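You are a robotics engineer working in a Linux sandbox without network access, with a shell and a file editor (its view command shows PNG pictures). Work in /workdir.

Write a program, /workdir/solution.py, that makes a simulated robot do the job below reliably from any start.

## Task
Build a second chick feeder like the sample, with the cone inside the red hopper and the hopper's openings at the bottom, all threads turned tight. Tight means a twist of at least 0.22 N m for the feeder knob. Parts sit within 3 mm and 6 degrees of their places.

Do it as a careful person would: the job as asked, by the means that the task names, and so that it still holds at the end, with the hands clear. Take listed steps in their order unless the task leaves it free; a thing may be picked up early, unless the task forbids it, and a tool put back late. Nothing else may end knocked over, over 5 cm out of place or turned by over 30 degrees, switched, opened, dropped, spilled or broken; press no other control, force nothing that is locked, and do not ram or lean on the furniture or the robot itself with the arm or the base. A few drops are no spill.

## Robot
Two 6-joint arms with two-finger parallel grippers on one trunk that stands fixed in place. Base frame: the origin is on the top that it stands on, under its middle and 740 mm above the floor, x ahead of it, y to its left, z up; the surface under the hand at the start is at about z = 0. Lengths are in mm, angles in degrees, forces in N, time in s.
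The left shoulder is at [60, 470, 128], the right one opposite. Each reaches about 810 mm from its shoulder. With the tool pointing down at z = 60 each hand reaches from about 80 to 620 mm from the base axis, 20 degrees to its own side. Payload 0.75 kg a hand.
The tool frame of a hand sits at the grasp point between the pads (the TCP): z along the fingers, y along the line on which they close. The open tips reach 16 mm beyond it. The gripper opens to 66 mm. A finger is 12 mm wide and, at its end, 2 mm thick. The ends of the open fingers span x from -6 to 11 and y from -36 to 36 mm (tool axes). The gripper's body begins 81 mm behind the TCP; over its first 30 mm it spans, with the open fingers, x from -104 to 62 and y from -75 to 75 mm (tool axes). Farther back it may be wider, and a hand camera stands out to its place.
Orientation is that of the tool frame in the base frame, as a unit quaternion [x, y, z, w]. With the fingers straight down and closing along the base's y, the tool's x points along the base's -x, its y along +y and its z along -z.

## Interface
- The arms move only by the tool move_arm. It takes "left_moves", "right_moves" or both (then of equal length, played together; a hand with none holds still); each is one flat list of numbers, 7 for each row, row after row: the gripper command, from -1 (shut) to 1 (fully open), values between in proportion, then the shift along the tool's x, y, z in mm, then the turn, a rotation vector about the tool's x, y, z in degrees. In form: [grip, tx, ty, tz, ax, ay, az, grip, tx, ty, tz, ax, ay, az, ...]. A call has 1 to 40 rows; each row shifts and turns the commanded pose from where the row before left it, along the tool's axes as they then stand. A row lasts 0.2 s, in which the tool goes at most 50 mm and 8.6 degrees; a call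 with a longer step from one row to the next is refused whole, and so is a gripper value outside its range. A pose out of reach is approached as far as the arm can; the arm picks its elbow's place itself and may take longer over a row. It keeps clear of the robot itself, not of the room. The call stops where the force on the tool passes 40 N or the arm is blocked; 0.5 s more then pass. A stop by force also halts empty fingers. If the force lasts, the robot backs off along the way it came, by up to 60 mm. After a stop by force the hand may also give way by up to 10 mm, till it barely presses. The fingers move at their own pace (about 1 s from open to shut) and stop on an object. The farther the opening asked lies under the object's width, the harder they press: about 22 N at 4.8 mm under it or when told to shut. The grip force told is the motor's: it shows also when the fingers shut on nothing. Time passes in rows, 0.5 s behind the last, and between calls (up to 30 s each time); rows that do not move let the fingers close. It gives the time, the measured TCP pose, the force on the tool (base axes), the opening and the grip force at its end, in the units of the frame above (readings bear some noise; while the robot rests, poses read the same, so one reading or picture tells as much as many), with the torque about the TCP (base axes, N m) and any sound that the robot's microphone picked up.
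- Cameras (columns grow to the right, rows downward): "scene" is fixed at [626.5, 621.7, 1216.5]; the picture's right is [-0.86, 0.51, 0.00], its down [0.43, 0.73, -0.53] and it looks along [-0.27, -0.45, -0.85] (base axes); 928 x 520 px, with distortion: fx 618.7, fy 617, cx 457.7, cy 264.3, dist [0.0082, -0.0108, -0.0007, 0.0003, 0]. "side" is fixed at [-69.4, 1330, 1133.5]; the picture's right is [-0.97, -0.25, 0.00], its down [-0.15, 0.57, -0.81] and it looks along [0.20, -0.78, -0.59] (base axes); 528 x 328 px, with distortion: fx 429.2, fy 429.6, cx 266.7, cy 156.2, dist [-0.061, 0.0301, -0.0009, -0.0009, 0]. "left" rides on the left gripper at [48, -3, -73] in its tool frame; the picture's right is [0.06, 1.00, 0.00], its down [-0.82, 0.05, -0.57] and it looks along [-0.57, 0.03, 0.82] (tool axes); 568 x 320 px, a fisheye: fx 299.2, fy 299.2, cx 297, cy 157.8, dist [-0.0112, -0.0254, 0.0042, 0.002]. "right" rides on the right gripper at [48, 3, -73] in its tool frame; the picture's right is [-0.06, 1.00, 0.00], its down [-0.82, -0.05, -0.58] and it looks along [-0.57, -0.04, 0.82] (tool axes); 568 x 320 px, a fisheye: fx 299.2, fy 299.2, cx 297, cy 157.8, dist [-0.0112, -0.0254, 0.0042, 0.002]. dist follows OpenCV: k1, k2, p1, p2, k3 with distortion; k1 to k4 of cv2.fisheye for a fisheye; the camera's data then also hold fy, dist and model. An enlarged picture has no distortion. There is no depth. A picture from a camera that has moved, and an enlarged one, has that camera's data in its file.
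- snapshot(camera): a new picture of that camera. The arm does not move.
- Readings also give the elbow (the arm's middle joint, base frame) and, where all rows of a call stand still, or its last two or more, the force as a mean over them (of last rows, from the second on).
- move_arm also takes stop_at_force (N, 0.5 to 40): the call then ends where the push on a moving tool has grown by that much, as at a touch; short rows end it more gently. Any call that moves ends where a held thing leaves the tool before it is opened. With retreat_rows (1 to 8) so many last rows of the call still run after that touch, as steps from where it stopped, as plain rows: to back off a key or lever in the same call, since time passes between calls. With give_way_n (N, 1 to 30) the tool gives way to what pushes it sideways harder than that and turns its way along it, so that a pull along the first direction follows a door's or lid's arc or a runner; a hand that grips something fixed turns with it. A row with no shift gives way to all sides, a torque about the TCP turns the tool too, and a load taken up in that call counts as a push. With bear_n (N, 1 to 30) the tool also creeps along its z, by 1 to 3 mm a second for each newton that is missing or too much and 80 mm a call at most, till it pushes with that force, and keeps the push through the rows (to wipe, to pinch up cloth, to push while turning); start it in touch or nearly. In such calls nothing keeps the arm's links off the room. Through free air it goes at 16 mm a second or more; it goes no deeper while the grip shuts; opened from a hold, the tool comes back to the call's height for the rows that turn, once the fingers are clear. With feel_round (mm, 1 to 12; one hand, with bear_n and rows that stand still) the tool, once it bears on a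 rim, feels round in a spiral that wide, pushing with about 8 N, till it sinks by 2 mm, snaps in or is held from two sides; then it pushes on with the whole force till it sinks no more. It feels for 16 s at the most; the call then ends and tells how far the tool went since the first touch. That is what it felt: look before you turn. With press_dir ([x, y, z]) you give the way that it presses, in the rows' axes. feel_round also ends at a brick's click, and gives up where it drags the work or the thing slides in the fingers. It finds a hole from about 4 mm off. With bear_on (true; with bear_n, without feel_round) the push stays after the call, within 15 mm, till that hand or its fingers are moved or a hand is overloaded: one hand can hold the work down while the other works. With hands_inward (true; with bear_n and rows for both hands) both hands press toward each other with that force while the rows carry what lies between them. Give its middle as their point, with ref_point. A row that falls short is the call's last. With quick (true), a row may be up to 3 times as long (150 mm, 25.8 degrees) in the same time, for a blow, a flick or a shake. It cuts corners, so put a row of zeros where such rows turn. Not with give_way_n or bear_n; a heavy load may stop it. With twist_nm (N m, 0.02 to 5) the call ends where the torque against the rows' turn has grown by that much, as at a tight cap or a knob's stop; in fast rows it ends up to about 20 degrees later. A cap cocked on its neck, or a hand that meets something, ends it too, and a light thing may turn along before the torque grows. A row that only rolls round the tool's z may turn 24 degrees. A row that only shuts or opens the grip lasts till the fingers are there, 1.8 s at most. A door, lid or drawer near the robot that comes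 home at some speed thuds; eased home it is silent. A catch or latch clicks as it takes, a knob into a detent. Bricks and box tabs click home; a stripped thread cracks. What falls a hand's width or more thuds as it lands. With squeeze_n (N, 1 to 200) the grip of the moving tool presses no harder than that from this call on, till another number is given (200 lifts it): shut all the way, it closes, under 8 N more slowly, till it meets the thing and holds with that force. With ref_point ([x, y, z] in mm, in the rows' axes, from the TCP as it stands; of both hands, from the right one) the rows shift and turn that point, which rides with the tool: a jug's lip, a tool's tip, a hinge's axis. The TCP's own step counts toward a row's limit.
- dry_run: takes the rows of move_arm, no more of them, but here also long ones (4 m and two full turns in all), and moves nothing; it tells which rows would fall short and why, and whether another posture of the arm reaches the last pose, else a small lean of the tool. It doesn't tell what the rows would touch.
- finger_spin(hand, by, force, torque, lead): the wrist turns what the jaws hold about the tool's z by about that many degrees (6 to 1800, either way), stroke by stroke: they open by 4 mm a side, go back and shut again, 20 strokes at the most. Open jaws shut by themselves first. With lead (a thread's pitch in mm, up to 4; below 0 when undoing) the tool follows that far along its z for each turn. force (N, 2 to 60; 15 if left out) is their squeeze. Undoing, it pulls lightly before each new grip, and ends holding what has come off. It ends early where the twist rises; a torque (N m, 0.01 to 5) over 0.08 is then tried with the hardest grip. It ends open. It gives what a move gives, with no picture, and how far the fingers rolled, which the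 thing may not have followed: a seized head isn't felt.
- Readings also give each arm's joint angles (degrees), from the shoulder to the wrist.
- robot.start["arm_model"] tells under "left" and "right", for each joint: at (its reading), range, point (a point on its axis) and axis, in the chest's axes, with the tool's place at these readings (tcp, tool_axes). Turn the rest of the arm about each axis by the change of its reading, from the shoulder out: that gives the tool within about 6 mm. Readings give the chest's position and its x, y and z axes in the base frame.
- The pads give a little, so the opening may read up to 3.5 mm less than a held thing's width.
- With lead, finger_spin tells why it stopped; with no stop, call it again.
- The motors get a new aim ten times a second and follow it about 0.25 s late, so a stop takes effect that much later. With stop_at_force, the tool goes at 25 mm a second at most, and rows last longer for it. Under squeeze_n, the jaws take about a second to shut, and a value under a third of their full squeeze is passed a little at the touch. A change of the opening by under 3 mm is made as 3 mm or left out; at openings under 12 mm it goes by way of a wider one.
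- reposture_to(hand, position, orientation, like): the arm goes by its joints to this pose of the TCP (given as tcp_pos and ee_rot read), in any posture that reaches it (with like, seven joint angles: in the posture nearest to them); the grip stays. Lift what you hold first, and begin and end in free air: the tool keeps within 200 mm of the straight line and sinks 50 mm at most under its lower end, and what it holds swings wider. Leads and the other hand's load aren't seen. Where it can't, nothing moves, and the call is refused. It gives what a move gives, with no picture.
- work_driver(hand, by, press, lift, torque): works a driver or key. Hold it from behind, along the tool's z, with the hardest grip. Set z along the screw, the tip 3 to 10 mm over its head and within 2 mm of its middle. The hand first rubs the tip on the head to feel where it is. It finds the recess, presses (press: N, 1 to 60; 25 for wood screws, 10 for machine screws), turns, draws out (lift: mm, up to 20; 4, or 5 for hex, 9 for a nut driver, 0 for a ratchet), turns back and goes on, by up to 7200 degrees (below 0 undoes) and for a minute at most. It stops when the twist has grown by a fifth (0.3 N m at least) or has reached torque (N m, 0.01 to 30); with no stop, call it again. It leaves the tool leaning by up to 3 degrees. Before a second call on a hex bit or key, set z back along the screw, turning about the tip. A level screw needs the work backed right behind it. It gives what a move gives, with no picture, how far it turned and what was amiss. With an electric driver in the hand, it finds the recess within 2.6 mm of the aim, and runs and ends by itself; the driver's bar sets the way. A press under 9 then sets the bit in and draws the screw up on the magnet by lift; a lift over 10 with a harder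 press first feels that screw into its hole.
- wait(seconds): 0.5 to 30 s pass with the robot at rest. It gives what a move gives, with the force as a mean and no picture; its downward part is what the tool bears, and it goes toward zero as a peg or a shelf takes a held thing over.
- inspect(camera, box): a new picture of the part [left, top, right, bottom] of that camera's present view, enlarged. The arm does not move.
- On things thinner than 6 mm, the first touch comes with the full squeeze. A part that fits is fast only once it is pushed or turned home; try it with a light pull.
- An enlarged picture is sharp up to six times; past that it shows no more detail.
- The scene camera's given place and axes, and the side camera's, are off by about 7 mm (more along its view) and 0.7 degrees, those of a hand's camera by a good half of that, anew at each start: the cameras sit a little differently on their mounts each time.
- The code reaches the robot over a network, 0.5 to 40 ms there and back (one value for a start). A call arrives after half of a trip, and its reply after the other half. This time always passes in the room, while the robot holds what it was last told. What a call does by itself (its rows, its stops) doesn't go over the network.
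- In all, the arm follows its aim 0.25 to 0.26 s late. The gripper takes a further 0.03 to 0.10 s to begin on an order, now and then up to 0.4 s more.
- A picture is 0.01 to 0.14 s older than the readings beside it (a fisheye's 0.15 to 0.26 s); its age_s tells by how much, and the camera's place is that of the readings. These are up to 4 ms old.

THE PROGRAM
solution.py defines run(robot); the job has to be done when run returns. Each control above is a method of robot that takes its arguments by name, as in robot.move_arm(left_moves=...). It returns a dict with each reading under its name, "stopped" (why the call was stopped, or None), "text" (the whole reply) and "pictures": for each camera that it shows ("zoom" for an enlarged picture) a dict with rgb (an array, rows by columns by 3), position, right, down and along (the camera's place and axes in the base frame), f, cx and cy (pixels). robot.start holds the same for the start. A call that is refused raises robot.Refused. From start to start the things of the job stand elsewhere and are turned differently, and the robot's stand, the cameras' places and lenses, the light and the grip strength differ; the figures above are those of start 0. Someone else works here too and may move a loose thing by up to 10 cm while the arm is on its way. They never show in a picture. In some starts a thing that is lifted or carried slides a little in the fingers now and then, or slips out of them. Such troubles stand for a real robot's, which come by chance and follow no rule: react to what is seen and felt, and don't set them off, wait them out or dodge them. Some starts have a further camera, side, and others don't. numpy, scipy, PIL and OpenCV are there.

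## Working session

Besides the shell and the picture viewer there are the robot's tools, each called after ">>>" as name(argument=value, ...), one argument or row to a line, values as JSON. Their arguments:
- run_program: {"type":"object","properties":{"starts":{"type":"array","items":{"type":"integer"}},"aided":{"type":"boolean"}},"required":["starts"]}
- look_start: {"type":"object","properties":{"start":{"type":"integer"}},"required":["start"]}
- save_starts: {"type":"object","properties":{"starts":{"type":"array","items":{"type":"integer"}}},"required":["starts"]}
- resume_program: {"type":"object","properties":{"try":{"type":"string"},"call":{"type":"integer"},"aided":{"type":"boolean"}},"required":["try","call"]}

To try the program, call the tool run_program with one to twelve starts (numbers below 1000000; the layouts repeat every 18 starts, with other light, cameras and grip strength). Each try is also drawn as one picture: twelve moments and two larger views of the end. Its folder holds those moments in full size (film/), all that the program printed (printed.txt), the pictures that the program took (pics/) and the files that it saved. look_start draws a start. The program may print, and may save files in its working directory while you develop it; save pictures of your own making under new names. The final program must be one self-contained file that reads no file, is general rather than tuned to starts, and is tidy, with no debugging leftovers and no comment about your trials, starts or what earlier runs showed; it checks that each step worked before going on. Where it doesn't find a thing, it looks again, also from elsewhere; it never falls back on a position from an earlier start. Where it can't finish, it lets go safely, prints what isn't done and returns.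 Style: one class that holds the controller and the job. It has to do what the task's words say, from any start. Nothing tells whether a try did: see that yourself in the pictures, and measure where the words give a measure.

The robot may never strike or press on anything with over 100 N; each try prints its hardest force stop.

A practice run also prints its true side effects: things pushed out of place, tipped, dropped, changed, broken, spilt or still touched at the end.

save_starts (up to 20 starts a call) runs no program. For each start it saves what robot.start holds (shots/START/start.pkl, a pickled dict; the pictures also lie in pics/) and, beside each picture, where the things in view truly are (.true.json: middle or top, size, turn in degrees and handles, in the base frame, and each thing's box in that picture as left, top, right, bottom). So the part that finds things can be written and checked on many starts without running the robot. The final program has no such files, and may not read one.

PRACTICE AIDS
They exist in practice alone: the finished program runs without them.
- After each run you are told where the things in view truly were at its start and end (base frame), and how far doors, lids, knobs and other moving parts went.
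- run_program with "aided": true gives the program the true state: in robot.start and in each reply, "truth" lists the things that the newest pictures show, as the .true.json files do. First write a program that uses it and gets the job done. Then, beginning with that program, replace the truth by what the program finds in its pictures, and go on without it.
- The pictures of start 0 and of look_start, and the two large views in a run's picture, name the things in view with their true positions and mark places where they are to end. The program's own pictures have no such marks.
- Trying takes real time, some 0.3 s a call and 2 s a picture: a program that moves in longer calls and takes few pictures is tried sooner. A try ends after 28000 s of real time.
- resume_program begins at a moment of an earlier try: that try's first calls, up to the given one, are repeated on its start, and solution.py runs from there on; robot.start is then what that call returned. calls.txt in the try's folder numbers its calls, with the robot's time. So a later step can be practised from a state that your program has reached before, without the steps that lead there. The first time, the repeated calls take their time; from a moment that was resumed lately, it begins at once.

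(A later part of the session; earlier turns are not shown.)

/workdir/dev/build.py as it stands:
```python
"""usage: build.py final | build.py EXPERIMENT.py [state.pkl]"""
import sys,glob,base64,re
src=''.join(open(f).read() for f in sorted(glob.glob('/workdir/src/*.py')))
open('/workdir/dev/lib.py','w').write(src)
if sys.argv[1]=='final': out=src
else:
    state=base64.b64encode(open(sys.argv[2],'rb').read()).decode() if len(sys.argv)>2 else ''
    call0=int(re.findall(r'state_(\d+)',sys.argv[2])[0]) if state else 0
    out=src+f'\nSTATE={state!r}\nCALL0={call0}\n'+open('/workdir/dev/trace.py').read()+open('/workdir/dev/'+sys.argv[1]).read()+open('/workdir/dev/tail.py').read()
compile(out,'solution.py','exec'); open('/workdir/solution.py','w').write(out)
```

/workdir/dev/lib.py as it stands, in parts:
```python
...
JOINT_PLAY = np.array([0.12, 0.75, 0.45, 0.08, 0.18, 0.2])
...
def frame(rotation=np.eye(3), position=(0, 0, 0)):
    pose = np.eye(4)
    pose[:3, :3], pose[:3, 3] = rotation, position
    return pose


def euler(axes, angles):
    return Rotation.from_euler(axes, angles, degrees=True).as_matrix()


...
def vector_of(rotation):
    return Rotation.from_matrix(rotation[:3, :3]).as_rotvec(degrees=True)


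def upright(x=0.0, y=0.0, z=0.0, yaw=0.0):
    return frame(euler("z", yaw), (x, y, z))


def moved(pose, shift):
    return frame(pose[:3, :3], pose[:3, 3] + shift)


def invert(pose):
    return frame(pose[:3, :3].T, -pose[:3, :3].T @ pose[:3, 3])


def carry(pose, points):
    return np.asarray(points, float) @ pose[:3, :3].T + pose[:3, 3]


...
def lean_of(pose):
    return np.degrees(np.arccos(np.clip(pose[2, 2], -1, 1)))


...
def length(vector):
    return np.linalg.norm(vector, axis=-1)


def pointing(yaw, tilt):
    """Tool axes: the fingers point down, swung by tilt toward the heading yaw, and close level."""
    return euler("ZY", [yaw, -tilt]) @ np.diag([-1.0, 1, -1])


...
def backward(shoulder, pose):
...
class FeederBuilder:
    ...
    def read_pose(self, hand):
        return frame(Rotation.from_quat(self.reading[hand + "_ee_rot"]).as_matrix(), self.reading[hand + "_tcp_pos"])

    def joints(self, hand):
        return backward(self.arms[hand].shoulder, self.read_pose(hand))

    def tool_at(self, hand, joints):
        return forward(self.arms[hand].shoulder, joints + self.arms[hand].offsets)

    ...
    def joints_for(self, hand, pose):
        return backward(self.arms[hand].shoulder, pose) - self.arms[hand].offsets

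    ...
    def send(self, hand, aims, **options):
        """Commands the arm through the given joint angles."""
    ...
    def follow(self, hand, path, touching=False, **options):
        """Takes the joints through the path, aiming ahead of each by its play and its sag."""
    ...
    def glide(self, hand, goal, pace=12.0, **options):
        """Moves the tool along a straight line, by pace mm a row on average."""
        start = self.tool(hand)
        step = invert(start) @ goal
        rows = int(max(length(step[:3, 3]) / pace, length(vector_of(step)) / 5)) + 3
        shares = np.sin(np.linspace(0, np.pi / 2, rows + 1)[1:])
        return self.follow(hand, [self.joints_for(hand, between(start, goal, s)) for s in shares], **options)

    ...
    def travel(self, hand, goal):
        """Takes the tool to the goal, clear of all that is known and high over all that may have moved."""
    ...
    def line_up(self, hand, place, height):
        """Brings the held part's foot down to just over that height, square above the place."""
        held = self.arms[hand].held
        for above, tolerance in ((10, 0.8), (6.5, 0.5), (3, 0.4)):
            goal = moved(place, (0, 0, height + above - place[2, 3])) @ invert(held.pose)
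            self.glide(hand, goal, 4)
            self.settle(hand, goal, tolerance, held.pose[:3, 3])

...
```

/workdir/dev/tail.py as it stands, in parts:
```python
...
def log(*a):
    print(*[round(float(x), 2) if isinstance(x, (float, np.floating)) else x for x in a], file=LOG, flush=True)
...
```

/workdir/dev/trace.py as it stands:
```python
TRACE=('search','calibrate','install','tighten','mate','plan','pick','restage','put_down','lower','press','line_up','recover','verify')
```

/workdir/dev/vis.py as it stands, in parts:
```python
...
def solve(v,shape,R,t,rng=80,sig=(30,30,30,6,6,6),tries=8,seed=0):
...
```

```bash
cd /workdir && dev/L 014_start32 "mate left" 45
```

```text
[11 t228] mate left [-62. 30. 12.] 
 fit3 bar 0.92 n168 [0.7 -0.1 72.] yaw -180.0 lean 178.0 d [-0.6 0.5 1.3]
 fit4 cone+dish 0.90 n307 [212.5 5.9 0.8] yaw 137.7 lean 0.2 d [-0.4 -1. -0.8]
[14 t236] line_up left [238. -58. 13.] 28.0
 glide 15 miss [-1. -2.1 -0.4] rot [-0. 0.1 -0.] dq [-0.18 -0.58 -0.99 0.04 0.45 -0.2] sag [0.1 0.8 -0.9 -0.5 0.2 0.1] F [3.3, -7.5, 1.4]
 glide 16 miss [-1. 0.6 -3.8] rot [0.3 0.6 -0.1] dq [-0.09 -0.44 -0.11 0.05 0.33 -0.2] sag [0. 0.3 -1. -0.4 0.5 -0.1] F [-2.8, 6.5, -1.9]
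 glide 17 miss [0.8 1.1 -1.8] rot [0.2 0. 0.4] dq [0.17 0.16 0.64 -0.15 -0.38 0.57] sag [0.2 0.5 -0.3 -0.6 0.2 0.5] F [-1.2, 1.6, 0.2]
 glide 18 miss [0.9 -1.3 3.7] rot [-0.2 -0.6 -0.2] dq [0.07 0.21 -0.3 -0.09 -0.11 -0.1] sag [0.3 0.7 -0.6 -0.6 0. 0.4] F [2.3, -6.9, 0.7]
 glide 19 miss [-0.8 0.7 0.8] rot [-0.1 0.1 0.1] dq [-0.1 0.21 0.22 0.14 0.07 0.04] sag [0.2 0.9 -0.4 -0.5 0.1 0.5] F [-0.2, -1.2, -2.2]
 glide 20 miss [0.1 -2.1 0.9] rot [-0.1 -0.2 0.2] dq [-0.06 -0.41 -0.91 0. 0.29 0.09] sag [0.1 0.5 -1.3 -0.5 0.4 0.5] F [2.3, -7.5, 0.2]
 glide 21 miss [0.6 1.5 -4.] rot [0.3 0.3 -0.4] dq [0.16 -0.1 0.56 -0.13 -0.19 -0.27] sag [0.3 0.4 -0.8 -0.6 0.2 0.3] F [-2.1, 7.3, -1.8]
 glide 22 miss [-1.1 -0.1 1.1] rot [-0.1 0.3 0.2] dq [-0.19 -0.17 -0.52 0.21 0.58 -0.05] sag [0.1 0.2 -1.3 -0.4 0.8 0.2] F [-0.4, 0.9, 0.3]
 glide 23 miss [0.3 -1.8 3.8] rot [-0.5 -0.5 0.2] dq [-0.09 0.16 -0.43 0.16 -0.05 0.06] sag [-0. 0.4 -1.7 -0.3 0.7 0.3] F [-2.1, 5.0, -1.1]
 glide 24 miss [-1.5 3.5 -5.9] rot [0.9 0.6 -0.1] dq [0.13 0.17 1.42 -0.45 -0.28 0.05] sag [0.1 0.6 -0.3 -0.7 0.5 0.3] F [0.0, -2.3, -1.2]
 glide 25 miss [1.9 -0.8 2.6] rot [-0.5 -0.4 -0.3] dq [0.06 0.25 -0.03 0.28 -0.32 -0.21] sag [0.2 0.8 -0.3 -0.4 0.2 0.1] F [1.9, -7.6, 1.3]
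 glide 26 miss [0.5 -1.4 3.2] rot [-0.5 -0.3 0.] dq [-0.08 0.09 -0.44 0.24 0.04 -0.1] sag [0.1 0.9 -0.8 -0.2 0.2 0.] F [-0.2, 0.0, -2.4]
 glide 27 miss [-2.4 1. -1.4] rot [0.6 0.1 0.3] dq [-0.03 0.17 0.56 -0.47 -0.05 0.31] sag [0. 1.1 -0.2 -0.7 0.1 0.3] F [0.2, -1.0, -2.4]
 glide 28 miss [1.2 -0.3 0.4] rot [-0.2 0.2 -0.1] dq [0.01 -0.23 -0.5 0.29 0.29 -0.09] sag [0.1 0.8 -0.7 -0.4 0.4 0.2] F [1.1, -6.5, 0.1]
 glide 29 miss [-0.9 0.7 -3.7] rot [0.2 0.1 -0.] dq [-0. 0.08 0.86 -0.16 -0.56 -0.] sag [0. 0.9 0.2 -0.5 -0.1 0.2] F [-1.9, 6.0, -1.0]
 glide 30 miss [1.4 -0.2 2.] rot [-0.1 -0.2 0.] dq [0.14 0.04 -0.3 -0.01 0.13 0.14] sag [0.2 1. -0.1 -0.5 0. 0.4] F [1.9, -7.1, 0.3]
 glide 31 miss [0.2 -0.3 -0.3] rot [-0.1 -0.2 0.] dq [0.01 0.13 0.3 0. -0.38 0.02] sag [0.2 1.1 0.2 -0.5 -0.4 0.4] F [2.9, -7.7, 0.2]
 glide 32 miss [0.2 -0.3 -0.3] rot [-0.1 -0.2 0.] dq [0.01 0.13 0.3 0. -0.38 0.02] sag [0.2 1.2 0.5 -0.5 -0.8 0.4] F [2.6, -7.7, 0.9]
 glide 33 miss [-0.1 -0.2 2.6] rot [-0.2 0.1 0.2] dq [-0.08 0. -0.5 0.18 0.47 0.08] sag [0.1 1.2 -0. -0.4 -0.3 0.5] F [2.4, -7.4, 0.6]
 glide 34 miss [-0.7 0.2 -6.] rot [0.2 0.5 -0.3] dq [-0.1 -0.47 0.26 0.1 -0.18 -0.35] sag [0. 0.8 0.2 -0.3 -0.5 0.2] F [-0.2, 0.7, -1.9]
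 glide 35 miss [-0.1 -1.6 3.3] rot [0.1 -0.1 0.2] dq [0. -0.39 -1.34 -0.19 0.9 0.19] sag [0. 0.4 -1.1 -0.4 0.4 0.3] F [-1.4, 4.2, 0.1]
 glide 36 miss [-0.4 1.9 -1.8] rot [0.2 0.2 -0.3] dq [0.04 0.34 0.96 -0.05 -0.36 -0.2] sag [0.1 0.7 -0.2 -0.5 0.1 0.2] F [0.2, -1.9, 1.1]
 glide 37 miss [0.3 -0.6 2.2] rot [-0.1 -0.5 -0.1] dq [0.06 0.37 0.27 -0.13 -0.41 -0.08] sag [0.1 1.1 0.1 -0.6 -0.3 0.1] F [2.6, -7.1, 0.2]
 glide 38 miss [0.7 -1.2 1.7] rot [-0.4 -0.2 0.2] dq [-0.04 0.02 -0.28 0.19 -0.09 0.12] sag [0.1 1.1 -0.2 -0.4 -0.4 0.2] F [2.0, -3.0, -0.8]
 -> None tool [238. -55.1 101.3] F [2. -3. -0.8] w 14.8 part [237.2 -56.6 29.3] yaw -101.2 lean 0.4
[38 t269] lower left [239. -56. 94.] 2.5
 -> 4.6 tool [238.4 -57.4 98.3] F [0. -0.9 7.3] w 14.8 part [238.7 -60.2 26.3] yaw -101.1 lean 0.9
 RAISED mate the bar didn't go home
 RAISED install the bar didn't go home
Traceback (most recent call last):
RuntimeError: the bar didn't go home

left offsets [0.88 0.03 0.03 -1.1 2.66 -0.16] mount [-2.05 -2.96 -0.64]
right offsets [0.06 -0.14 -0.03 0.17 0.91 -1.39] mount [-5.55 -0.2 2.98]
dish [212.5 5.9 0.8] yaw 137.7 lean 0.2
```

```bash
cd /workdir && cat > dev/x5.py <<'E'
TRACE=()
def experiment(b):
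    h='left'; arm=b.arms[h]
    goal=frame(pointing(-101,0),(238,-58,215))
    b.travel(h,goal)
    def go(dq,rows,tag):
        a0=arm.aim.copy(); q0=b.joints(h)
        b.send(h,[a0+dq*s for s in np.linspace(0,1,rows+1)[1:]])
        log(tag,'dq',(b.joints(h)-q0).round(2),'lag',(arm.aim-b.joints(h)).round(2))
    for j,step,n in ((2,0.15,14),(1,0.15,16),(4,0.1,8),(0,0.06,8)):
        for sg in (1,-1):
            for i in range(n): go(np.eye(6)[j]*step*sg,1,f'j{j} {step*sg}')
    for j in (2,1):
      for rows in (1,5):
        for step in (0.4,1.0):
          for sg in (1,-1):
            for i in range(int(1.6/step)+3): go(np.eye(6)[j]*step*sg,rows,f'j{j} r{rows} {step*sg}')
E
python3 dev/build.py x5.py runs/013_start32/state_113.pkl
```

```text
(no output)
```

>>> resume_program(
  try="013_start32",
  call=113,
  aided=true,
)

```text
start 32: the program ran to its end; ended at 207 s after 0 calls; force stops 0; side effects: none; picture: runs/015_start32/film.png
truly, at the start (base frame, mm): feeder dish middle [217.0, 8.0, 83.0], turned -17.0 degrees; guard bar middle [313.0, 425.0, 51.0], turned -90.0 degrees; guard bar middle [313.0, 375.0, 51.0], turned -90.0 degrees; guard bar middle [313.0, 325.0, 51.0], turned -90.0 degrees; guard bar middle [313.0, 275.0, 51.0], turned -90.0 degrees; guard bar middle [257.0, 400.0, 51.0], turned -90.0 degrees; guard bar middle [257.0, 350.0, 51.0], turned -90.0 degrees; guard bar middle [257.0, 300.0, 51.0], turned -90.0 degrees; spreader cone middle [427.0, 229.0, 24.0], turned -145.0 degrees; guard ring middle [466.0, -274.0, 6.0], turned 72.0 degrees; hopper tube middle [436.0, 404.0, 63.0], turned 108.0 degrees; hopper lid middle [227.0, -180.0, 12.0], turned 116.0 degrees; feeder knob middle [456.0, -46.0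, 16.0], turned -166.0 degrees; sample sign middle [610.0, 10.0, 30.0], turned -94.0 degrees; sample feeder middle [620.0, 240.0, 91.0], turned -80.0 degrees
truly, at the end (base frame, mm): feeder dish middle [218.0, 7.0, 83.0], turned -17.0 degrees; guard bar middle [313.0, 425.0, 51.0], turned -90.0 degrees; guard bar middle [313.0, 375.0, 51.0], turned -90.0 degrees; guard bar middle [313.0, 325.0, 51.0], turned -90.0 degrees; guard bar middle [313.0, 275.0, 51.0], turned -90.0 degrees; guard bar middle [257.0, 400.0, 51.0], turned -90.0 degrees; guard bar middle [257.0, 350.0, 51.0], turned -90.0 degrees; guard bar middle [257.0, 300.0, 51.0], turned -90.0 degrees; spreader cone middle [219.0, 6.0, 34.0], turned 130.0 degrees; guard ring middle [466.0, -274.0, 6.0], turned 72.0 degrees; hopper tube middle [436.0, 404.0, 63.0], turned 108.0 degrees; hopper lid middle [227.0, -180.0, 12.0], turned 116.0 degrees; feeder knob middle [456.0, -46.0, 16.0], turned -166.0 degrees; sample sign middle [610.0, 10.0, 30.0], turned -94.0 degrees
Traceback (most recent call last):
  File "solution.py", line 1457, in run
    try: experiment(b)
         ~~~~~~~~~~^^^
  File "solution.py", line 1378, in experiment
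    b.travel(h,goal)
    ~~~~~~~~^^^^^^^^
  File "solution.py", line 734, in travel
    raise RuntimeError(f"the {hand} hand can't reach its goal")
RuntimeError: the left hand can't reach its goal
```

```bash
cd /workdir && sed -i 's/(238,-58,215)/(238,-58,125)/' dev/x5.py && python3 dev/build.py x5.py runs/013_start32/state_113.pkl
```

```text
(no output)
```

>>> resume_program(
  try="013_start32",
  call=113,
)

```text
start 32: the program ran to its end; ended at 414 s after 181 calls; force stops 0; side effects: none; picture: runs/016_start32/film.png
truly, at the start (base frame, mm): feeder dish middle [217.0, 8.0, 83.0], turned -17.0 degrees; guard bar middle [313.0, 425.0, 51.0], turned -90.0 degrees; guard bar middle [313.0, 375.0, 51.0], turned -90.0 degrees; guard bar middle [313.0, 325.0, 51.0], turned -90.0 degrees; guard bar middle [313.0, 275.0, 51.0], turned -90.0 degrees; guard bar middle [257.0, 400.0, 51.0], turned -90.0 degrees; guard bar middle [257.0, 350.0, 51.0], turned -90.0 degrees; guard bar middle [257.0, 300.0, 51.0], turned -90.0 degrees; spreader cone middle [427.0, 229.0, 24.0], turned -145.0 degrees; guard ring middle [466.0, -274.0, 6.0], turned 72.0 degrees; hopper tube middle [436.0, 404.0, 63.0], turned 108.0 degrees; hopper lid middle [227.0, -180.0, 12.0], turned 116.0 degrees; feeder knob middle [456.0, -46.0, 16.0], turned -166.0 degrees; sample sign middle [610.0, 10.0, 30.0], turned -94.0 degrees; sample feeder middle [620.0, 240.0, 91.0], turned -80.0 degrees
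truly, at the end (base frame, mm): feeder dish middle [218.0, 7.0, 83.0], turned -17.0 degrees; guard bar middle [313.0, 425.0, 51.0], turned -90.0 degrees; guard bar middle [313.0, 375.0, 51.0], turned -90.0 degrees; guard bar middle [313.0, 325.0, 51.0], turned -90.0 degrees; guard bar middle [313.0, 275.0, 51.0], turned -90.0 degrees; guard bar middle [257.0, 400.0, 51.0], turned -90.0 degrees; guard bar middle [257.0, 350.0, 51.0], turned -90.0 degrees; guard bar middle [257.0, 300.0, 51.0], turned -90.0 degrees; spreader cone middle [219.0, 6.0, 34.0], turned 130.0 degrees; guard ring middle [466.0, -274.0, 6.0], turned 72.0 degrees; hopper tube middle [436.0, 404.0, 63.0], turned 108.0 degrees; hopper lid middle [227.0, -180.0, 12.0], turned 116.0 degrees; feeder knob middle [456.0, -46.0, 16.0], turned -166.0 degrees; sample sign middle [610.0, 10.0, 30.0], turned -94.0 degrees
```

```bash
cd /workdir && python3 - <<'E'
import re,numpy as np,collections
rows=collections.OrderedDict()
for l in open('runs/016_start32/log.txt'):
    m=re.match(r'(j(\d).*?) dq \[(.*?)\] lag \[(.*?)\]',l)
    if m:
        j=int(m[2]); dq=np.array(m[3].split(),float); lag=np.array(m[4].split(),float)
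        o=np.abs(np.delete(dq,j)).max()
        rows.setdefault(m[1],[]).append(f'{dq[j]:.2f}/{lag[j]:.2f}'+(f'(o{o:.2f})' if o>0.05 else ''))
for k,v in rows.items(): print(k,' '.join(v))
E
```

```text
j2 0.15 0.90/-0.52(o0.44) 0.42/-0.79(o0.30) 0.00/-0.64 -0.04/-0.46(o0.39) -0.10/-0.21(o0.06) 0.00/-0.06 0.24/-0.14 -0.11/0.11(o0.21) 0.00/0.26 0.82/-0.41(o0.31) -0.20/-0.05(o0.20) 0.13/-0.04(o0.23) 0.00/0.11 -0.22/0.49(o0.57)
j2 -0.15 0.00/0.34 0.32/-0.14(o0.58) 0.07/-0.36 -0.79/0.29(o0.52) -0.89/1.02(o0.43) 0.64/0.24(o0.48) -0.82/0.91(o0.39) -0.08/0.83 -0.49/1.17(o0.24) 0.02/1.01(o0.25) 0.45/0.40(o0.63) 0.07/0.18 -0.92/0.95(o0.57) 0.42/0.39(o0.55)
j1 0.15 0.04/1.55(o0.08) -0.03/1.74(o0.47) 0.28/1.61(o0.89) 0.00/1.76 -0.04/1.95(o0.67) -0.01/2.11(o0.23) 0.10/2.16(o0.18) 0.64/1.67(o0.69) 0.01/1.81(o0.29) 0.10/1.87(o0.18) 0.68/1.34(o0.50) 0.12/1.36 -0.16/1.68(o0.50) 0.06/1.76(o0.45) -0.08/1.99(o0.14) 0.75/1.39(o0.97)
j1 -0.15 -0.04/1.28(o0.16) 0.13/1.00(o0.29) 0.00/0.85 -0.07/0.77(o0.43) 0.02/0.60(o0.50) 0.02/0.43(o0.12) 0.03/0.25(o0.32) -0.07/0.17(o0.58) -0.06/0.08(o0.26) -0.02/-0.05(o0.08) -0.11/-0.09(o0.39) -0.28/0.05(o0.41) -0.34/0.24(o0.37) 0.01/0.08(o0.37) 0.00/-0.08(o0.56) -0.03/-0.20(o0.16)
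j4 0.1 -0.51/0.72(o0.57) 0.00/0.82 0.04/0.88(o0.38) 1.13/-0.15(o1.44) 0.00/-0.05 -0.41/0.46(o0.75) 0.00/0.56 0.42/0.24(o0.32)
j4 -0.1 0.00/0.14 -0.09/0.13(o0.21) 0.00/0.03 0.09/-0.16(o0.25) 0.00/-0.26 -1.00/0.64(o1.14) 0.07/0.47(o0.08) 0.00/0.37
j0 0.06 0.00/0.24 -0.05/0.35(o0.15) 0.00/0.41 0.00/0.47 0.16/0.37(o0.09) 0.00/0.43 0.12/0.37(o0.18) -0.00/0.43(o0.09)
j0 -0.06 -0.00/0.37(o0.16) 0.00/0.31 0.00/0.25 0.00/0.19 0.00/0.13 0.00/0.07 -0.10/0.11(o0.16) -0.06/0.11(o0.27)
j2 r1 0.4 -0.14/-0.30(o0.16) 1.33/-1.22(o0.58) 0.37/-1.20 -0.40/-0.40(o0.48) 0.95/-0.95(o0.34) -0.08/-0.47(o0.21) 1.41/-1.48(o0.39)
j2 r1 -0.4 -0.74/-1.14(o0.52) -0.71/-0.83(o0.11) 0.15/-1.38(o0.22) -1.36/-0.42(o0.58) 0.23/-1.06(o0.50) -0.13/-1.32(o0.12) -0.39/-1.33(o0.11)
j2 r1 1.0 0.42/-0.75(o0.20) 1.59/-1.35(o0.20) 0.15/-0.49(o0.61) 1.27/-0.76(o0.59)
j2 r1 -1.0 -1.06/-0.70(o0.60) -0.98/-0.72(o0.19) -1.63/-0.09(o0.23) -0.93/-0.16(o0.16)
j2 r5 0.4 0.31/-0.08(o0.14) 0.66/-0.34(o0.37) 0.34/-0.28(o0.18) 0.22/-0.10(o0.23) 0.36/-0.06(o0.24) 0.20/0.14(o0.16) -0.49/1.02(o0.83)
j2 r5 -0.4 0.09/0.53(o0.26) -0.21/0.34(o0.35) 0.00/-0.06 0.20/-0.66(o0.36) -0.59/-0.48(o0.11) -0.25/-0.62(o0.28) -0.44/-0.58(o0.18)
j2 r5 1.0 1.17/-0.76(o0.60) 1.43/-1.18(o0.20) 1.02/-1.20(o0.21) 1.07/-1.26(o0.07)
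j2 r5 -1.0 -1.01/-1.26(o0.25) -0.81/-1.45(o0.18) -1.10/-1.35(o0.19) -1.00/-1.35(o0.31)
j1 r1 0.4 0.02/0.95(o0.63) 0.27/1.08(o0.64) 0.01/1.46(o0.69) 0.51/1.35(o0.10) 0.21/1.54(o0.32) 0.71/1.23(o0.59) 0.98/0.65(o1.13)
j1 r1 -0.4 -0.17/0.41(o0.49) 0.05/-0.04(o0.50) -0.06/-0.37(o0.80) -0.33/-0.45(o0.65) -0.34/-0.51(o0.31) -0.99/0.08(o1.12) 0.13/-0.45(o1.10)
j1 r1 1.0 -0.06/0.61(o0.55) 0.06/1.55(o0.71) 1.04/1.51(o0.36) 1.40/1.11(o0.41)
j1 r1 -1.0 0.05/0.06(o0.22) -0.34/-0.61(o0.13) -1.66/0.05(o0.73) -0.44/-0.51(o0.72)
j1 r5 0.4 -0.52/0.41(o0.99) 0.09/0.72(o1.16) 0.11/1.01(o0.51) 0.07/1.34(o0.86) 0.49/1.25(o0.43) 1.04/0.61(o1.05) -0.03/1.04(o0.84)
j1 r5 -0.4 0.15/0.50(o1.07) 0.11/-0.01(o0.39) 0.12/-0.53(o0.31) -0.21/-0.72(o0.30) -0.85/-0.27(o1.13) -0.37/-0.30(o0.22) -0.25/-0.45(o0.41)
j1 r5 1.0 -0.17/0.73(o0.94) 0.21/1.52(o0.17) 0.54/1.98(o0.55) 1.06/1.92(o0.25)
j1 r5 -1.0 0.24/0.68(o1.15) -0.42/0.10(o0.54) -1.03/0.13(o0.06) -0.47/-0.40(o0.97)
```

```bash
cd /workdir && grep -E '^j(4|0) ' runs/016_start32/log.txt | sed 's/  */ /g' | head -34; grep -n "left_joint\|elbow" runs/016_start32/calls.txt | head -3; python3 - <<'E'
import sys; sys.path.insert(0,'dev')
from lib import *
print(backward(np.array([60,470,128.]),frame(pointing(-101,0),(238,-58,125))))
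print(backward(np.array([60,470,128.]),frame(pointing(-101,0),(238,-58,105))))
E
```

```text
j4 0.1 dq [ 0.02 0.06 0.57 -0. -0.51 0.01] lag [ 0.14 -0.26 -1.21 -0.55 0.72 0.35]
j4 0.1 dq [0. 0. 0. 0. 0. 0.] lag [ 0.14 -0.26 -1.21 -0.55 0.82 0.35]
j4 0.1 dq [-0.03 -0.02 0.38 0.2 0.04 -0.02] lag [ 0.17 -0.24 -1.59 -0.75 0.88 0.37]
j4 0.1 dq [-0.05 -0.46 -1.44 0.07 1.13 -0.03] lag [ 0.23 0.22 -0.15 -0.83 -0.15 0.4 ]
j4 0.1 dq [0. 0. 0. 0. 0. 0.] lag [ 0.23 0.22 -0.15 -0.83 -0.05 0.4 ]
j4 0.1 dq [ 0.03 0.13 0.75 -0.08 -0.41 0.02] lag [ 0.2 0.09 -0.91 -0.74 0.46 0.38]
j4 0.1 dq [0. 0. 0. 0. 0. 0.] lag [ 0.2 0.09 -0.91 -0.74 0.56 0.38]
j4 0.1 dq [ 0.03 -0.12 -0.32 -0.08 0.42 0.02] lag [ 0.17 0.21 -0.59 -0.66 0.24 0.36]
j4 -0.1 dq [0. 0. 0. 0. 0. 0.] lag [ 0.17 0.21 -0.59 -0.66 0.14 0.36]
j4 -0.1 dq [ 0. -0.05 -0.21 -0.03 -0.09 -0. ] lag [ 0.17 0.25 -0.38 -0.63 0.13 0.36]
j4 -0.1 dq [0. 0. 0. 0. 0. 0.] lag [ 0.17 0.25 -0.38 -0.63 0.03 0.36]
j4 -0.1 dq [-0.04 0.05 -0.25 0.08 0.09 -0.03] lag [ 0.21 0.2 -0.12 -0.72 -0.16 0.39]
j4 -0.1 dq [0. 0. 0. 0. 0. 0.] lag [ 0.21 0.2 -0.12 -0.72 -0.26 0.39]
j4 -0.1 dq [ 0.03 -0.07 1.14 -0.09 -1. 0.09] lag [ 0.18 0.27 -1.26 -0.63 0.64 0.31]
j4 -0.1 dq [ 0. -0.01 -0.08 0. 0.07 0. ] lag [ 0.18 0.29 -1.18 -0.63 0.47 0.31]
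j4 -0.1 dq [0. 0. 0. 0. 0. 0.] lag [ 0.18 0.29 -1.18 -0.63 0.37 0.31]
j0 0.06 dq [0. 0. 0. 0. 0. 0.] lag [ 0.24 0.29 -1.18 -0.63 0.37 0.31]
j0 0.06 dq [-0.05 0.15 -0.12 0.13 -0.05 -0.04] lag [ 0.35 0.13 -1.06 -0.75 0.41 0.35]
j0 0.06 dq [0. 0. 0. 0. 0. 0.] lag [ 0.41 0.13 -1.06 -0.75 0.41 0.35]
j0 0.06 dq [0. 0. 0. 0. 0. 0.] lag [ 0.47 0.13 -1.06 -0.75 0.41 0.35]
j0 0.06 dq [ 0.16 0.06 0.09 -0.01 -0.04 0.08] lag [ 0.37 0.08 -1.15 -0.75 0.45 0.26]
j0 0.06 dq [0. 0. 0. 0. 0. 0.] lag [ 0.43 0.08 -1.15 -0.75 0.45 0.26]
j0 0.06 dq [ 0.12 -0.11 -0.18 -0.01 0.07 0.12] lag [ 0.37 0.19 -0.96 -0.74 0.38 0.14]
j0 0.06 dq [-0. -0. -0.01 0. 0.01 -0.09] lag [ 0.43 0.19 -0.96 -0.74 0.37 0.23]
j0 -0.06 dq [-0. -0. -0. 0.01 0. -0.16] lag [ 0.37 0.19 -0.95 -0.75 0.37 0.39]
j0 -0.06 dq [0. 0. 0. 0. 0. 0.] lag [ 0.31 0.19 -0.95 -0.75 0.37 0.39]
j0 -0.06 dq [0. 0. 0. 0. 0. 0.] lag [ 0.25 0.19 -0.95 -0.75 0.37 0.39]
j0 -0.06 dq [0. 0. 0. 0. 0. 0.] lag [ 0.19 0.19 -0.95 -0.75 0.37 0.39]
j0 -0.06 dq [0. 0. 0. 0. 0. 0.] lag [ 0.13 0.19 -0.95 -0.75 0.37 0.39]
j0 -0.06 dq [0. 0. 0. 0. 0. 0.] lag [ 0.07 0.19 -0.95 -0.75 0.37 0.39]
j0 -0.06 dq [-0.1 0.07 0.16 -0.11 -0.12 0.05] lag [ 0.11 0.12 -1.11 -0.64 0.49 0.34]
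j0 -0.06 dq [-0.06 -0.15 -0.27 0. 0.13 -0.05] lag [ 0.11 0.26 -0.84 -0.65 0.36 0.4 ]
[-71.36994712  32.11936638  25.55334125   0.          96.56602513
  29.63005288]
[-7.13699471e+01  3.27287725e+01  3.05209690e+01  3.18055468e-15
  9.22078035e+01  2.96300529e+01]
```

```bash
cd /workdir && cat > dev/x5.py <<'E'
TRACE=()
def experiment(b):
    h='left'; arm=b.arms[h]
    for dist in (400,480,520,557):
        d=euler('z',-55)[:,0]*dist
        goal=frame(pointing(-80,0),(60+d[0],470+d[1],125))
        b.travel(h,goal); log('dist',dist,b.joints(h))
        def go(dq,rows,tag):
            a0=arm.aim.copy(); q0=b.joints(h); p0=b.read_pose(h); r0=np.array(b.reading['left_joint angles'])
            if rows: b.send(h,[a0+dq*s for s in np.linspace(0,1,rows+1)[1:]])
            else: b.reading=b.robot.wait(seconds=0.7)
            log(tag,'dq',(b.joints(h)-q0).round(2),'read',(np.array(b.reading['left_joint angles'])-r0).round(1),'dp',(b.read_pose(h)-p0)[:3,3].round(1),'lag',(arm.aim-b.joints(h)).round(2)[[1,2,4]])
        for i in range(2): go(np.zeros(6),0,'wait')
        for i in range(2): go(np.zeros(6),1,'zero')
        for i in range(4): go(np.eye(6)[5]*1.0,1,'j5')
        for i in range(6): go(np.eye(6)[2]*0.3,1,'j2')
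E
python3 dev/build.py x5.py runs/013_start32/state_113.pkl
```

```text
(no output)
```

>>> resume_program(
  try="013_start32",
  call=113,
)

```text
start 32: the program ran to its end; ended at 273 s after 60 calls; force stops 0; side effects: none; picture: runs/017_start32/film.png
truly, at the start (base frame, mm): feeder dish middle [217.0, 8.0, 83.0], turned -17.0 degrees; guard bar middle [313.0, 425.0, 51.0], turned -90.0 degrees; guard bar middle [313.0, 375.0, 51.0], turned -90.0 degrees; guard bar middle [313.0, 325.0, 51.0], turned -90.0 degrees; guard bar middle [313.0, 275.0, 51.0], turned -90.0 degrees; guard bar middle [257.0, 400.0, 51.0], turned -90.0 degrees; guard bar middle [257.0, 350.0, 51.0], turned -90.0 degrees; guard bar middle [257.0, 300.0, 51.0], turned -90.0 degrees; spreader cone middle [427.0, 229.0, 24.0], turned -145.0 degrees; guard ring middle [466.0, -274.0, 6.0], turned 72.0 degrees; hopper tube middle [436.0, 404.0, 63.0], turned 108.0 degrees; hopper lid middle [227.0, -180.0, 12.0], turned 116.0 degrees; feeder knob middle [456.0, -46.0, 16.0], turned -166.0 degrees; sample sign middle [610.0, 10.0, 30.0], turned -94.0 degrees; sample feeder middle [620.0, 240.0, 91.0], turned -80.0 degrees
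truly, at the end (base frame, mm): feeder dish middle [218.0, 7.0, 83.0], turned -17.0 degrees; guard bar middle [313.0, 425.0, 51.0], turned -90.0 degrees; guard bar middle [313.0, 375.0, 51.0], turned -90.0 degrees; guard bar middle [313.0, 325.0, 51.0], turned -90.0 degrees; guard bar middle [313.0, 275.0, 51.0], turned -90.0 degrees; guard bar middle [257.0, 400.0, 51.0], turned -90.0 degrees; guard bar middle [257.0, 350.0, 51.0], turned -90.0 degrees; guard bar middle [257.0, 300.0, 51.0], turned -90.0 degrees; spreader cone middle [219.0, 6.0, 34.0], turned 130.0 degrees; guard ring middle [466.0, -274.0, 6.0], turned 72.0 degrees; hopper tube middle [436.0, 404.0, 63.0], turned 108.0 degrees; hopper lid middle [227.0, -180.0, 12.0], turned 116.0 degrees; feeder knob middle [456.0, -46.0, 16.0], turned -166.0 degrees; sample sign middle [610.0, 10.0, 30.0], turned -94.0 degrees; sample feeder middle [620.0, 240.0, 91.0], turned -80.0 degrees
```

```bash
cd /workdir && dev/L 017_start32 . 62
```

```text
dist 400 [-55.79 68.34 85.19 0.35 69.68 25.99]
wait dq [0. 0. 0. 0. 0. 0.] read [0. 0. 0. 0. 0. 0. 0.] dp [0. 0. 0.] lag [-0.25 0.11 -0.2]
wait dq [0. 0. 0. 0. 0. 0.] read [0. 0. 0. 0. 0. 0. 0.] dp [0. 0. 0.] lag [-0.25 0.11 -0.2]
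zero dq [0. 0. 0. 0. 0. 0.] read [0. 0. 0. 0. 0. 0. 0.] dp [0. 0. 0.] lag [-0.25 0.11 -0.2]
zero dq [0. 0. 0. 0. 0. 0.] read [0. 0. 0. 0. 0. 0. 0.] dp [0. 0. 0.] lag [-0.25 0.11 -0.2]
j5 dq [0. 0.09 0.2 -0. -0.22 0.97] read [0. 0. 0. 0.1 0. 0. -0.9] dp [-0.1 0.2 -0.3] lag [-0.34 -0.09 0.02]
j5 dq [0.03 -0.07 -0.1 -0.06 0.14 0.87] read [0. 0. 0. 0. 0. 0. -0.9] dp [0. 0. 0.] lag [-0.27 0.01 -0.12]
j5 dq [0.01 0. 0. -0.03 -0. 0.83] read [0. 0. 0. 0. 0. 0. -0.8] dp [0. 0. 0.] lag [-0.27 0.01 -0.12]
j5 dq [-0.03 -0.01 -0.02 0.08 0.03 1.32] read [0. 0. 0. 0. 0. 0. -1.3] dp [0. 0. 0.] lag [-0.26 0.03 -0.15]
j2 dq [-0. 0.12 0.54 -0.03 -0.31 0.01] read [0. 0. 0. 0.3 0. -0.2 0.] dp [-1. 1.3 -1.9] lag [-0.38 -0.21 0.16]
j2 dq [-0.02 -0.05 0.38 0.07 -0.18 -0.05] read [0. 0. 0. 0.5 0. -0.2 0.] dp [-0.7 1.1 -2.3] lag [-0.33 -0.29 0.34]
j2 dq [0.02 0.03 0.3 -0.06 -0.04 0.04] read [0. 0. 0. 0.3 0. -0.1 0.] dp [-0.8 1.1 -1.3] lag [-0.36 -0.29 0.39]
j2 dq [0.02 -0.08 -0. -0.06 0.14 0.04] read [0. 0. 0. 0.1 0. 0.1 0.] dp [-0.3 0.4 -0.6] lag [-0.28 0.01 0.24]
j2 dq [-0.05 0.01 0.41 0.04 -0.04 -0.07] read [0. 0. 0. 0.3 0. 0. 0.] dp [-1.3 1.5 -2.] lag [-0.29 -0.1 0.28]
j2 dq [0.05 -0.2 0.09 -0.08 0.04 0.08] read [0. 0.2 0. 0.2 0. 0. 0.] dp [-0.3 0.6 -1.9] lag [-0.09 0.11 0.24]
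dist 480 [-56.08 53.05 62.13 1.26 78.18 24.84]
wait dq [0.01 -0.01 -0.02 -0. 0.01 0.01] read [0. 0. 0. 0. 0. 0. 0.] dp [0.1 0. 0.] lag [-0.24 -0.65 0.12]
wait dq [0. 0. 0. 0. 0. 0.] read [0. 0. 0. 0. 0. 0. 0.] dp [0. 0. 0.] lag [-0.24 -0.65 0.12]
zero dq [0. 0. 0. 0. 0. 0.] read [0. 0. 0. 0. 0. 0. 0.] dp [0. 0. 0.] lag [-0.24 -0.65 0.12]
zero dq [0. 0. 0. 0. 0. 0.] read [0. 0. 0. 0. 0. 0. 0.] dp [0. 0. 0.] lag [-0.24 -0.65 0.12]
j5 dq [0.01 0.01 0.01 -0.02 -0.01 0.74] read [0. 0. 0. 0. 0. 0. -0.7] dp [0. 0. 0.] lag [-0.24 -0.66 0.13]
j5 dq [-0.04 -0.01 -0.02 0.09 0.03 0.84] read [0. 0. 0. 0. 0. 0. -0.9] dp [0. 0. 0.] lag [-0.23 -0.64 0.1]
j5 dq [0.01 0.01 0.02 -0.03 -0.02 1.24] read [0. 0. 0. 0. 0. 0. -1.2] dp [0. 0. 0.] lag [-0.24 -0.65 0.12]
j5 dq [-0.01 -0.18 -0.17 -0.05 0.09 0.89] read [0. 0.2 0. -0.1 0. 0. -0.9] dp [0. -0.5 -0.7] lag [-0.05 -0.49 0.04]
j2 dq [-0.01 0.02 0.04 0.03 -0.13 -0.1] read [0. 0. 0. -0.1 0. -0.1 0.] dp [0.2 -0.2 0.] lag [-0.08 -0.23 0.17]
j2 dq [0.03 0.07 0.18 -0.04 -0.01 0.36] read [0. 0. 0. 0.2 0. 0. -0.3] dp [-0.3 0.7 -0.4] lag [-0.14 -0.11 0.17]
j2 dq [-0.02 -0.13 0.11 0.03 0.12 0.05] read [0. 0. 0. 0.3 0. 0. 0.] dp [-0.6 0.7 -1.7] lag [-0.01 0.08 0.05]
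j2 dq [0.04 -0. 0.2 -0.03 -0.1 0.04] read [0. 0. 0. 0.1 0. 0. 0.] dp [-0.1 0.6 -1.1] lag [-0.01 0.18 0.15]
j2 dq [-0.02 -0.04 0.26 0.03 0.06 -0.03] read [0. 0. 0. 0.3 0. -0.1 0.] dp [-0.8 1.1 -1.7] lag [0.03 0.22 0.08]
j2 dq [0.03 0.04 0.53 -0.08 -0.15 0.04] read [0. 0. 0. 0.5 0. -0.1 0.] dp [-1. 1.5 -2.4] lag [-0.01 -0.01 0.23]
dist 520 [-55.87 43.9 47.03 1.09 84.2 25.44]
wait dq [0. 0. 0. 0. 0. 0.] read [0. 0. 0. 0. 0. 0. 0.] dp [0. 0. 0.] lag [-0.24 -0.8 0.28]
wait dq [0. 0. 0. 0. 0. 0.] read [0. 0. 0. 0. 0. 0. 0.] dp [0. 0. 0.] lag [-0.24 -0.8 0.28]
zero dq [0. 0. 0. 0. 0. 0.] read [0. 0. 0. 0. 0. 0. 0.] dp [0. 0. 0.] lag [-0.24 -0.8 0.28]
zero dq [0. 0. 0. 0. 0. 0.] read [0. 0. 0. 0. 0. 0. 0.] dp [0. 0. 0.] lag [-0.24 -0.8 0.28]
j5 dq [0.04 -0.05 -0.03 -0.12 -0.05 0.37] read [0. 0.1 0. -0.1 0. 0.1 -0.4] dp [0.1 -0.3 -0.3] lag [-0.19 -0.77 0.33]
j5 dq [-0.03 0. 0.01 0.09 0.02 1.02] read [0. 0. 0. 0. 0. 0. -1.] dp [0. 0.1 0.] lag [-0.2 -0.78 0.31]
j5 dq [0.05 -0.01 -0.18 -0.14 0.13 0.96] read [0. 0.1 0. -0.3 0. 0.3 -0.9] dp [0.1 -0.2 0.8] lag [-0.18 -0.6 0.18]
j5 dq [-0.08 -0.04 -0.07 0.2 0.08 0.88] read [0. 0. 0. 0. 0. 0. -1.] dp [0. 0. 0.] lag [-0.14 -0.53 0.11]
j2 dq [0.07 0.03 0.06 -0.09 -0.17 0.08] read [0. 0. 0. 0. 0. -0.1 0.] dp [0.5 -0.1 0.] lag [-0.17 -0.29 0.27]
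j2 dq [-0.05 -0.12 -0.04 0.05 0.17 0.35] read [0. 0. 0. 0.1 0. -0.1 -0.4] dp [-0.5 0.2 -0.9] lag [-0.05 0.06 0.1]
j2 dq [0.09 0.05 0.76 -0.11 -0.27 0.09] read [0. 0. 0. 0.7 0. -0.1 0.] dp [-0.7 1.9 -3.6] lag [-0.1 -0.41 0.37]
j2 dq [-0.04 -0.06 0.02 0.01 0.4 -0.04] read [0. 0.1 0. 0. 0. 0.3 0.] dp [-1.1 1. -0.7] lag [-0.04 -0.12 -0.02]
j2 dq [0.04 -0.07 0.01 -0. -0.08 0.04] read [0. 0. 0. 0.1 0. -0.1 0.] dp [0.4 0. -0.7] lag [0.03 0.16 0.06]
j2 dq [0.03 -0.01 0.71 -0.02 -0.14 0.03] read [0. 0. 0. 0.7 0. -0.2 0.] dp [-1.1 2. -3.9] lag [0.04 -0.25 0.2]
dist 557 [-55.71 32.39 26.26 0.86 93.39 25.35]
wait dq [0. 0. 0. 0. 0. 0.] read [0. 0. 0. 0. 0. 0. 0.] dp [0. 0. 0.] lag [-0.43 -1.26 0.62]
wait dq [0. 0. 0. 0. 0. 0.] read [0. 0. 0. 0. 0. 0. 0.] dp [0. 0. 0.] lag [-0.43 -1.26 0.62]
zero dq [0. 0. 0. 0. 0. 0.] read [0. 0. 0. 0. 0. 0. 0.] dp [0. 0. 0.] lag [-0.43 -1.26 0.62]
zero dq [0. 0. 0. 0. 0. 0.] read [0. 0. 0. 0. 0. 0. 0.] dp [0. 0. 0.] lag [-0.43 -1.26 0.62]
j5 dq [0.01 -0.18 -0.39 -0.03 0.32 0.17] read [0. 0.1 0. -0.3 0. 0.2 -0.2] dp [0. 0. 0.3] lag [-0.25 -0.87 0.3]
j5 dq [-0.06 -0.06 -0.15 0.08 0.11 1.42] read [0.1 0.1 0. -0.3 -0.1 0.2 -1.4] dp [-0.2 -0.2 0.2] lag [-0.19 -0.72 0.19]
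j5 dq [-0.02 -0.29 -0.67 0.07 0.51 0.73] read [0. 0.1 0. -0.2 0. 0.2 -0.7] dp [0.1 -0.1 0.6] lag [0.11 -0.05 -0.32]
j5 dq [0.01 -0.18 -0.15 -0.03 -0.04 1.3] read [0. 0.1 0. -0.1 0. 0. -1.4] dp [0.3 -0.5 -1.] lag [0.29 0.11 -0.28]
j2 dq [0.02 -0.08 0.25 -0.05 -0.11 0.01] read [0. 0.1 0. 0.3 0. -0.2 0.] dp [-0.2 0.3 -2.1] lag [0.37 0.16 -0.17]
j2 dq [-0.01 0.13 1.11 0.03 -0.63 -0.02] read [0. 0. 0. 0.8 0. -0.3 0.] dp [-0.6 0.9 -4.6] lag [0.24 -0.66 0.45]
j2 dq [0.03 -0.1 -0.21 -0.08 0.45 0.03] read [0. 0. 0. 0. 0. 0.2 0.] dp [-0.5 0.8 0.1] lag [0.34 -0.14 0.]
j2 dq [-0.04 0.1 0.38 0. -0.28 -0.04] read [0. 0.1 0. 0.1 0. 0. 0.] dp [-0.4 -0.1 -1.] lag [0.24 -0.22 0.28]
j2 dq [0.02 -0.06 0.81 -0.02 -0.29 0.01] read [0. 0. 0. 0.8 0. -0.3 0.] dp [-0.7 1.3 -4.9] lag [0.31 -0.73 0.57]
j2 dq [-0. -0.07 -0.33 0.03 0.62 0.09] read [0. 0. 0. -0.1 0. 0.4 0.] dp [-0.6 1. 1.] lag [0.38 -0.1 -0.05]
left offsets [0.88 0.03 0.03 -1.1 2.66 -0.16] mount [-2.05 -2.96 -0.64]
right offsets [0.06 -0.14 -0.03 0.17 0.91 -1.39] mount [-5.55 -0.2 2.98]
```

```bash
cd /workdir && cat > dev/x5.py <<'E'
TRACE=()
def trim(self,hand,miss,point):
    joints=self.joints(hand); here=carry(self.tool(hand),point)
    slopes=np.array([(carry(self.tool_at(hand,joints+step),point)-here)[:2] for step in np.eye(6)[3:5]])
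    joints[3:5]+=np.linalg.solve(slopes.T,miss)
    self.follow(hand,[joints])
def settleB(self,hand,goal,tolerance=1.0,point=(0,0,0)):
    for _ in range(6):
        tool=self.tool(hand); miss=carry(goal,point)-carry(tool,point)
        if length(miss)>4 or length(vector_of(invert(tool)@goal))>1.2: self.glide(hand,goal)
        elif length(miss[:2])>tolerance: trim(self,hand,miss[:2],point)
        else: return
def followB(self, hand, path, touching=False, **options):
    arm = self.arms[hand]
    anchor, aims = self.joints(hand), []
    for joints in path:
        turning = np.abs(joints - anchor) > 0.03+0.3*JOINT_PLAY
        arm.sense = np.where(turning, np.sign(joints - anchor), arm.sense)
        anchor = np.where(turning, joints, anchor)
        aims.append(joints + arm.sag + arm.sense * PLAY[0])
    unhindered = self.send(hand, aims, **options)
    if unhindered and not touching:
        arm.sag = np.clip(arm.aim - self.joints(hand) - arm.sense * PLAY[0], -4, 4)
    return unhindered
PLAY=[JOINT_PLAY]
def experiment(b):
    h='left'; arm=b.arms[h]; rng=np.random.default_rng(1)
    A=(FeederBuilder.settle,FeederBuilder.follow)
    for dist,tilt in ((400,0),(470,0),(520,0),(557,0),(557,30)):
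      for var in 'ABC':
        FeederBuilder.settle,FeederBuilder.follow=A if var=='A' else (settleB,followB)
        PLAY[0]=JOINT_PLAY*(1,0.75,0.65,1,0.7,1) if var=='C' else JOINT_PLAY
        for rep in range(3):
            d=euler('z',-55+rep)[:,0]*dist
            grip=frame(pointing(0,tilt),(0,0,62))@frame(position=(0,0,-9))
            arm.held=SimpleNamespace(name='bar',pose=invert(grip))
            place=upright(60+d[0],470+d[1],40,-55+(rep-1)*30*(tilt==0))
            b.glide(h,moved(place,(20,10,35))@grip) if length(b.tool(h)[:2,3]-place[:2,3])<100 and b.tool(h)[2,3]<160 else b.travel(h,moved(place,(20,10,35))@grip)
            b.glide(h,moved(place,(0,0,20))@grip)
            n=b.robot.n
            b.line_up(h,place,40)
            n=b.robot.n-n
            foot=lambda:(b.tool(h)@arm.held.pose)[:3,3]-place[:3,3]
            out=[foot()]; aim=foot()[2]
            for k in range(3):
                hs=np.linspace(aim,aim-2.5,4)[1:]; aim=hs[-1]
                b.follow(h,[b.joints_for(h,moved(place,(0,0,z))@grip) for z in hs],True); out.append(foot())
            log(dist,tilt,var,'calls',n,'bend',round(b.joints(h)[2]),' '.join(f'{length(o[:2]):.1f}@{o[2]:.1f}' for o in out),'lean',lean_of(b.tool(h)@arm.held.pose))
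    arm.held=None
E
python3 dev/build.py x5.py runs/013_start32/state_113.pkl
```

```text
(no output)
```

>>> resume_program(
  try="013_start32",
  call=113,
)

```text
start 32: the program ran to its end; ended at 1324 s after 838 calls; force stops 0; side effects: none; picture: runs/018_start32/film.png
truly, at the start (base frame, mm): feeder dish middle [217.0, 8.0, 83.0], turned -17.0 degrees; guard bar middle [313.0, 425.0, 51.0], turned -90.0 degrees; guard bar middle [313.0, 375.0, 51.0], turned -90.0 degrees; guard bar middle [313.0, 325.0, 51.0], turned -90.0 degrees; guard bar middle [313.0, 275.0, 51.0], turned -90.0 degrees; guard bar middle [257.0, 400.0, 51.0], turned -90.0 degrees; guard bar middle [257.0, 350.0, 51.0], turned -90.0 degrees; guard bar middle [257.0, 300.0, 51.0], turned -90.0 degrees; spreader cone middle [427.0, 229.0, 24.0], turned -145.0 degrees; guard ring middle [466.0, -274.0, 6.0], turned 72.0 degrees; hopper tube middle [436.0, 404.0, 63.0], turned 108.0 degrees; hopper lid middle [227.0, -180.0, 12.0], turned 116.0 degrees; feeder knob middle [456.0, -46.0, 16.0], turned -166.0 degrees; sample sign middle [610.0, 10.0, 30.0], turned -94.0 degrees; sample feeder middle [620.0, 240.0, 91.0], turned -80.0 degrees
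truly, at the end (base frame, mm): feeder dish middle [218.0, 7.0, 83.0], turned -17.0 degrees; guard bar middle [313.0, 425.0, 51.0], turned -90.0 degrees; guard bar middle [313.0, 375.0, 51.0], turned -90.0 degrees; guard bar middle [313.0, 325.0, 51.0], turned -90.0 degrees; guard bar middle [313.0, 275.0, 51.0], turned -90.0 degrees; guard bar middle [257.0, 400.0, 51.0], turned -90.0 degrees; guard bar middle [257.0, 350.0, 51.0], turned -90.0 degrees; guard bar middle [257.0, 300.0, 51.0], turned -90.0 degrees; spreader cone middle [219.0, 6.0, 34.0], turned 130.0 degrees; guard ring middle [466.0, -274.0, 6.0], turned 72.0 degrees; hopper tube middle [436.0, 404.0, 63.0], turned 108.0 degrees; hopper lid middle [227.0, -180.0, 12.0], turned 116.0 degrees; feeder knob middle [456.0, -46.0, 16.0], turned -166.0 degrees; sample sign middle [610.0, 10.0, 30.0], turned -94.0 degrees; sample feeder middle [620.0, 240.0, 91.0], turned -80.0 degrees
```

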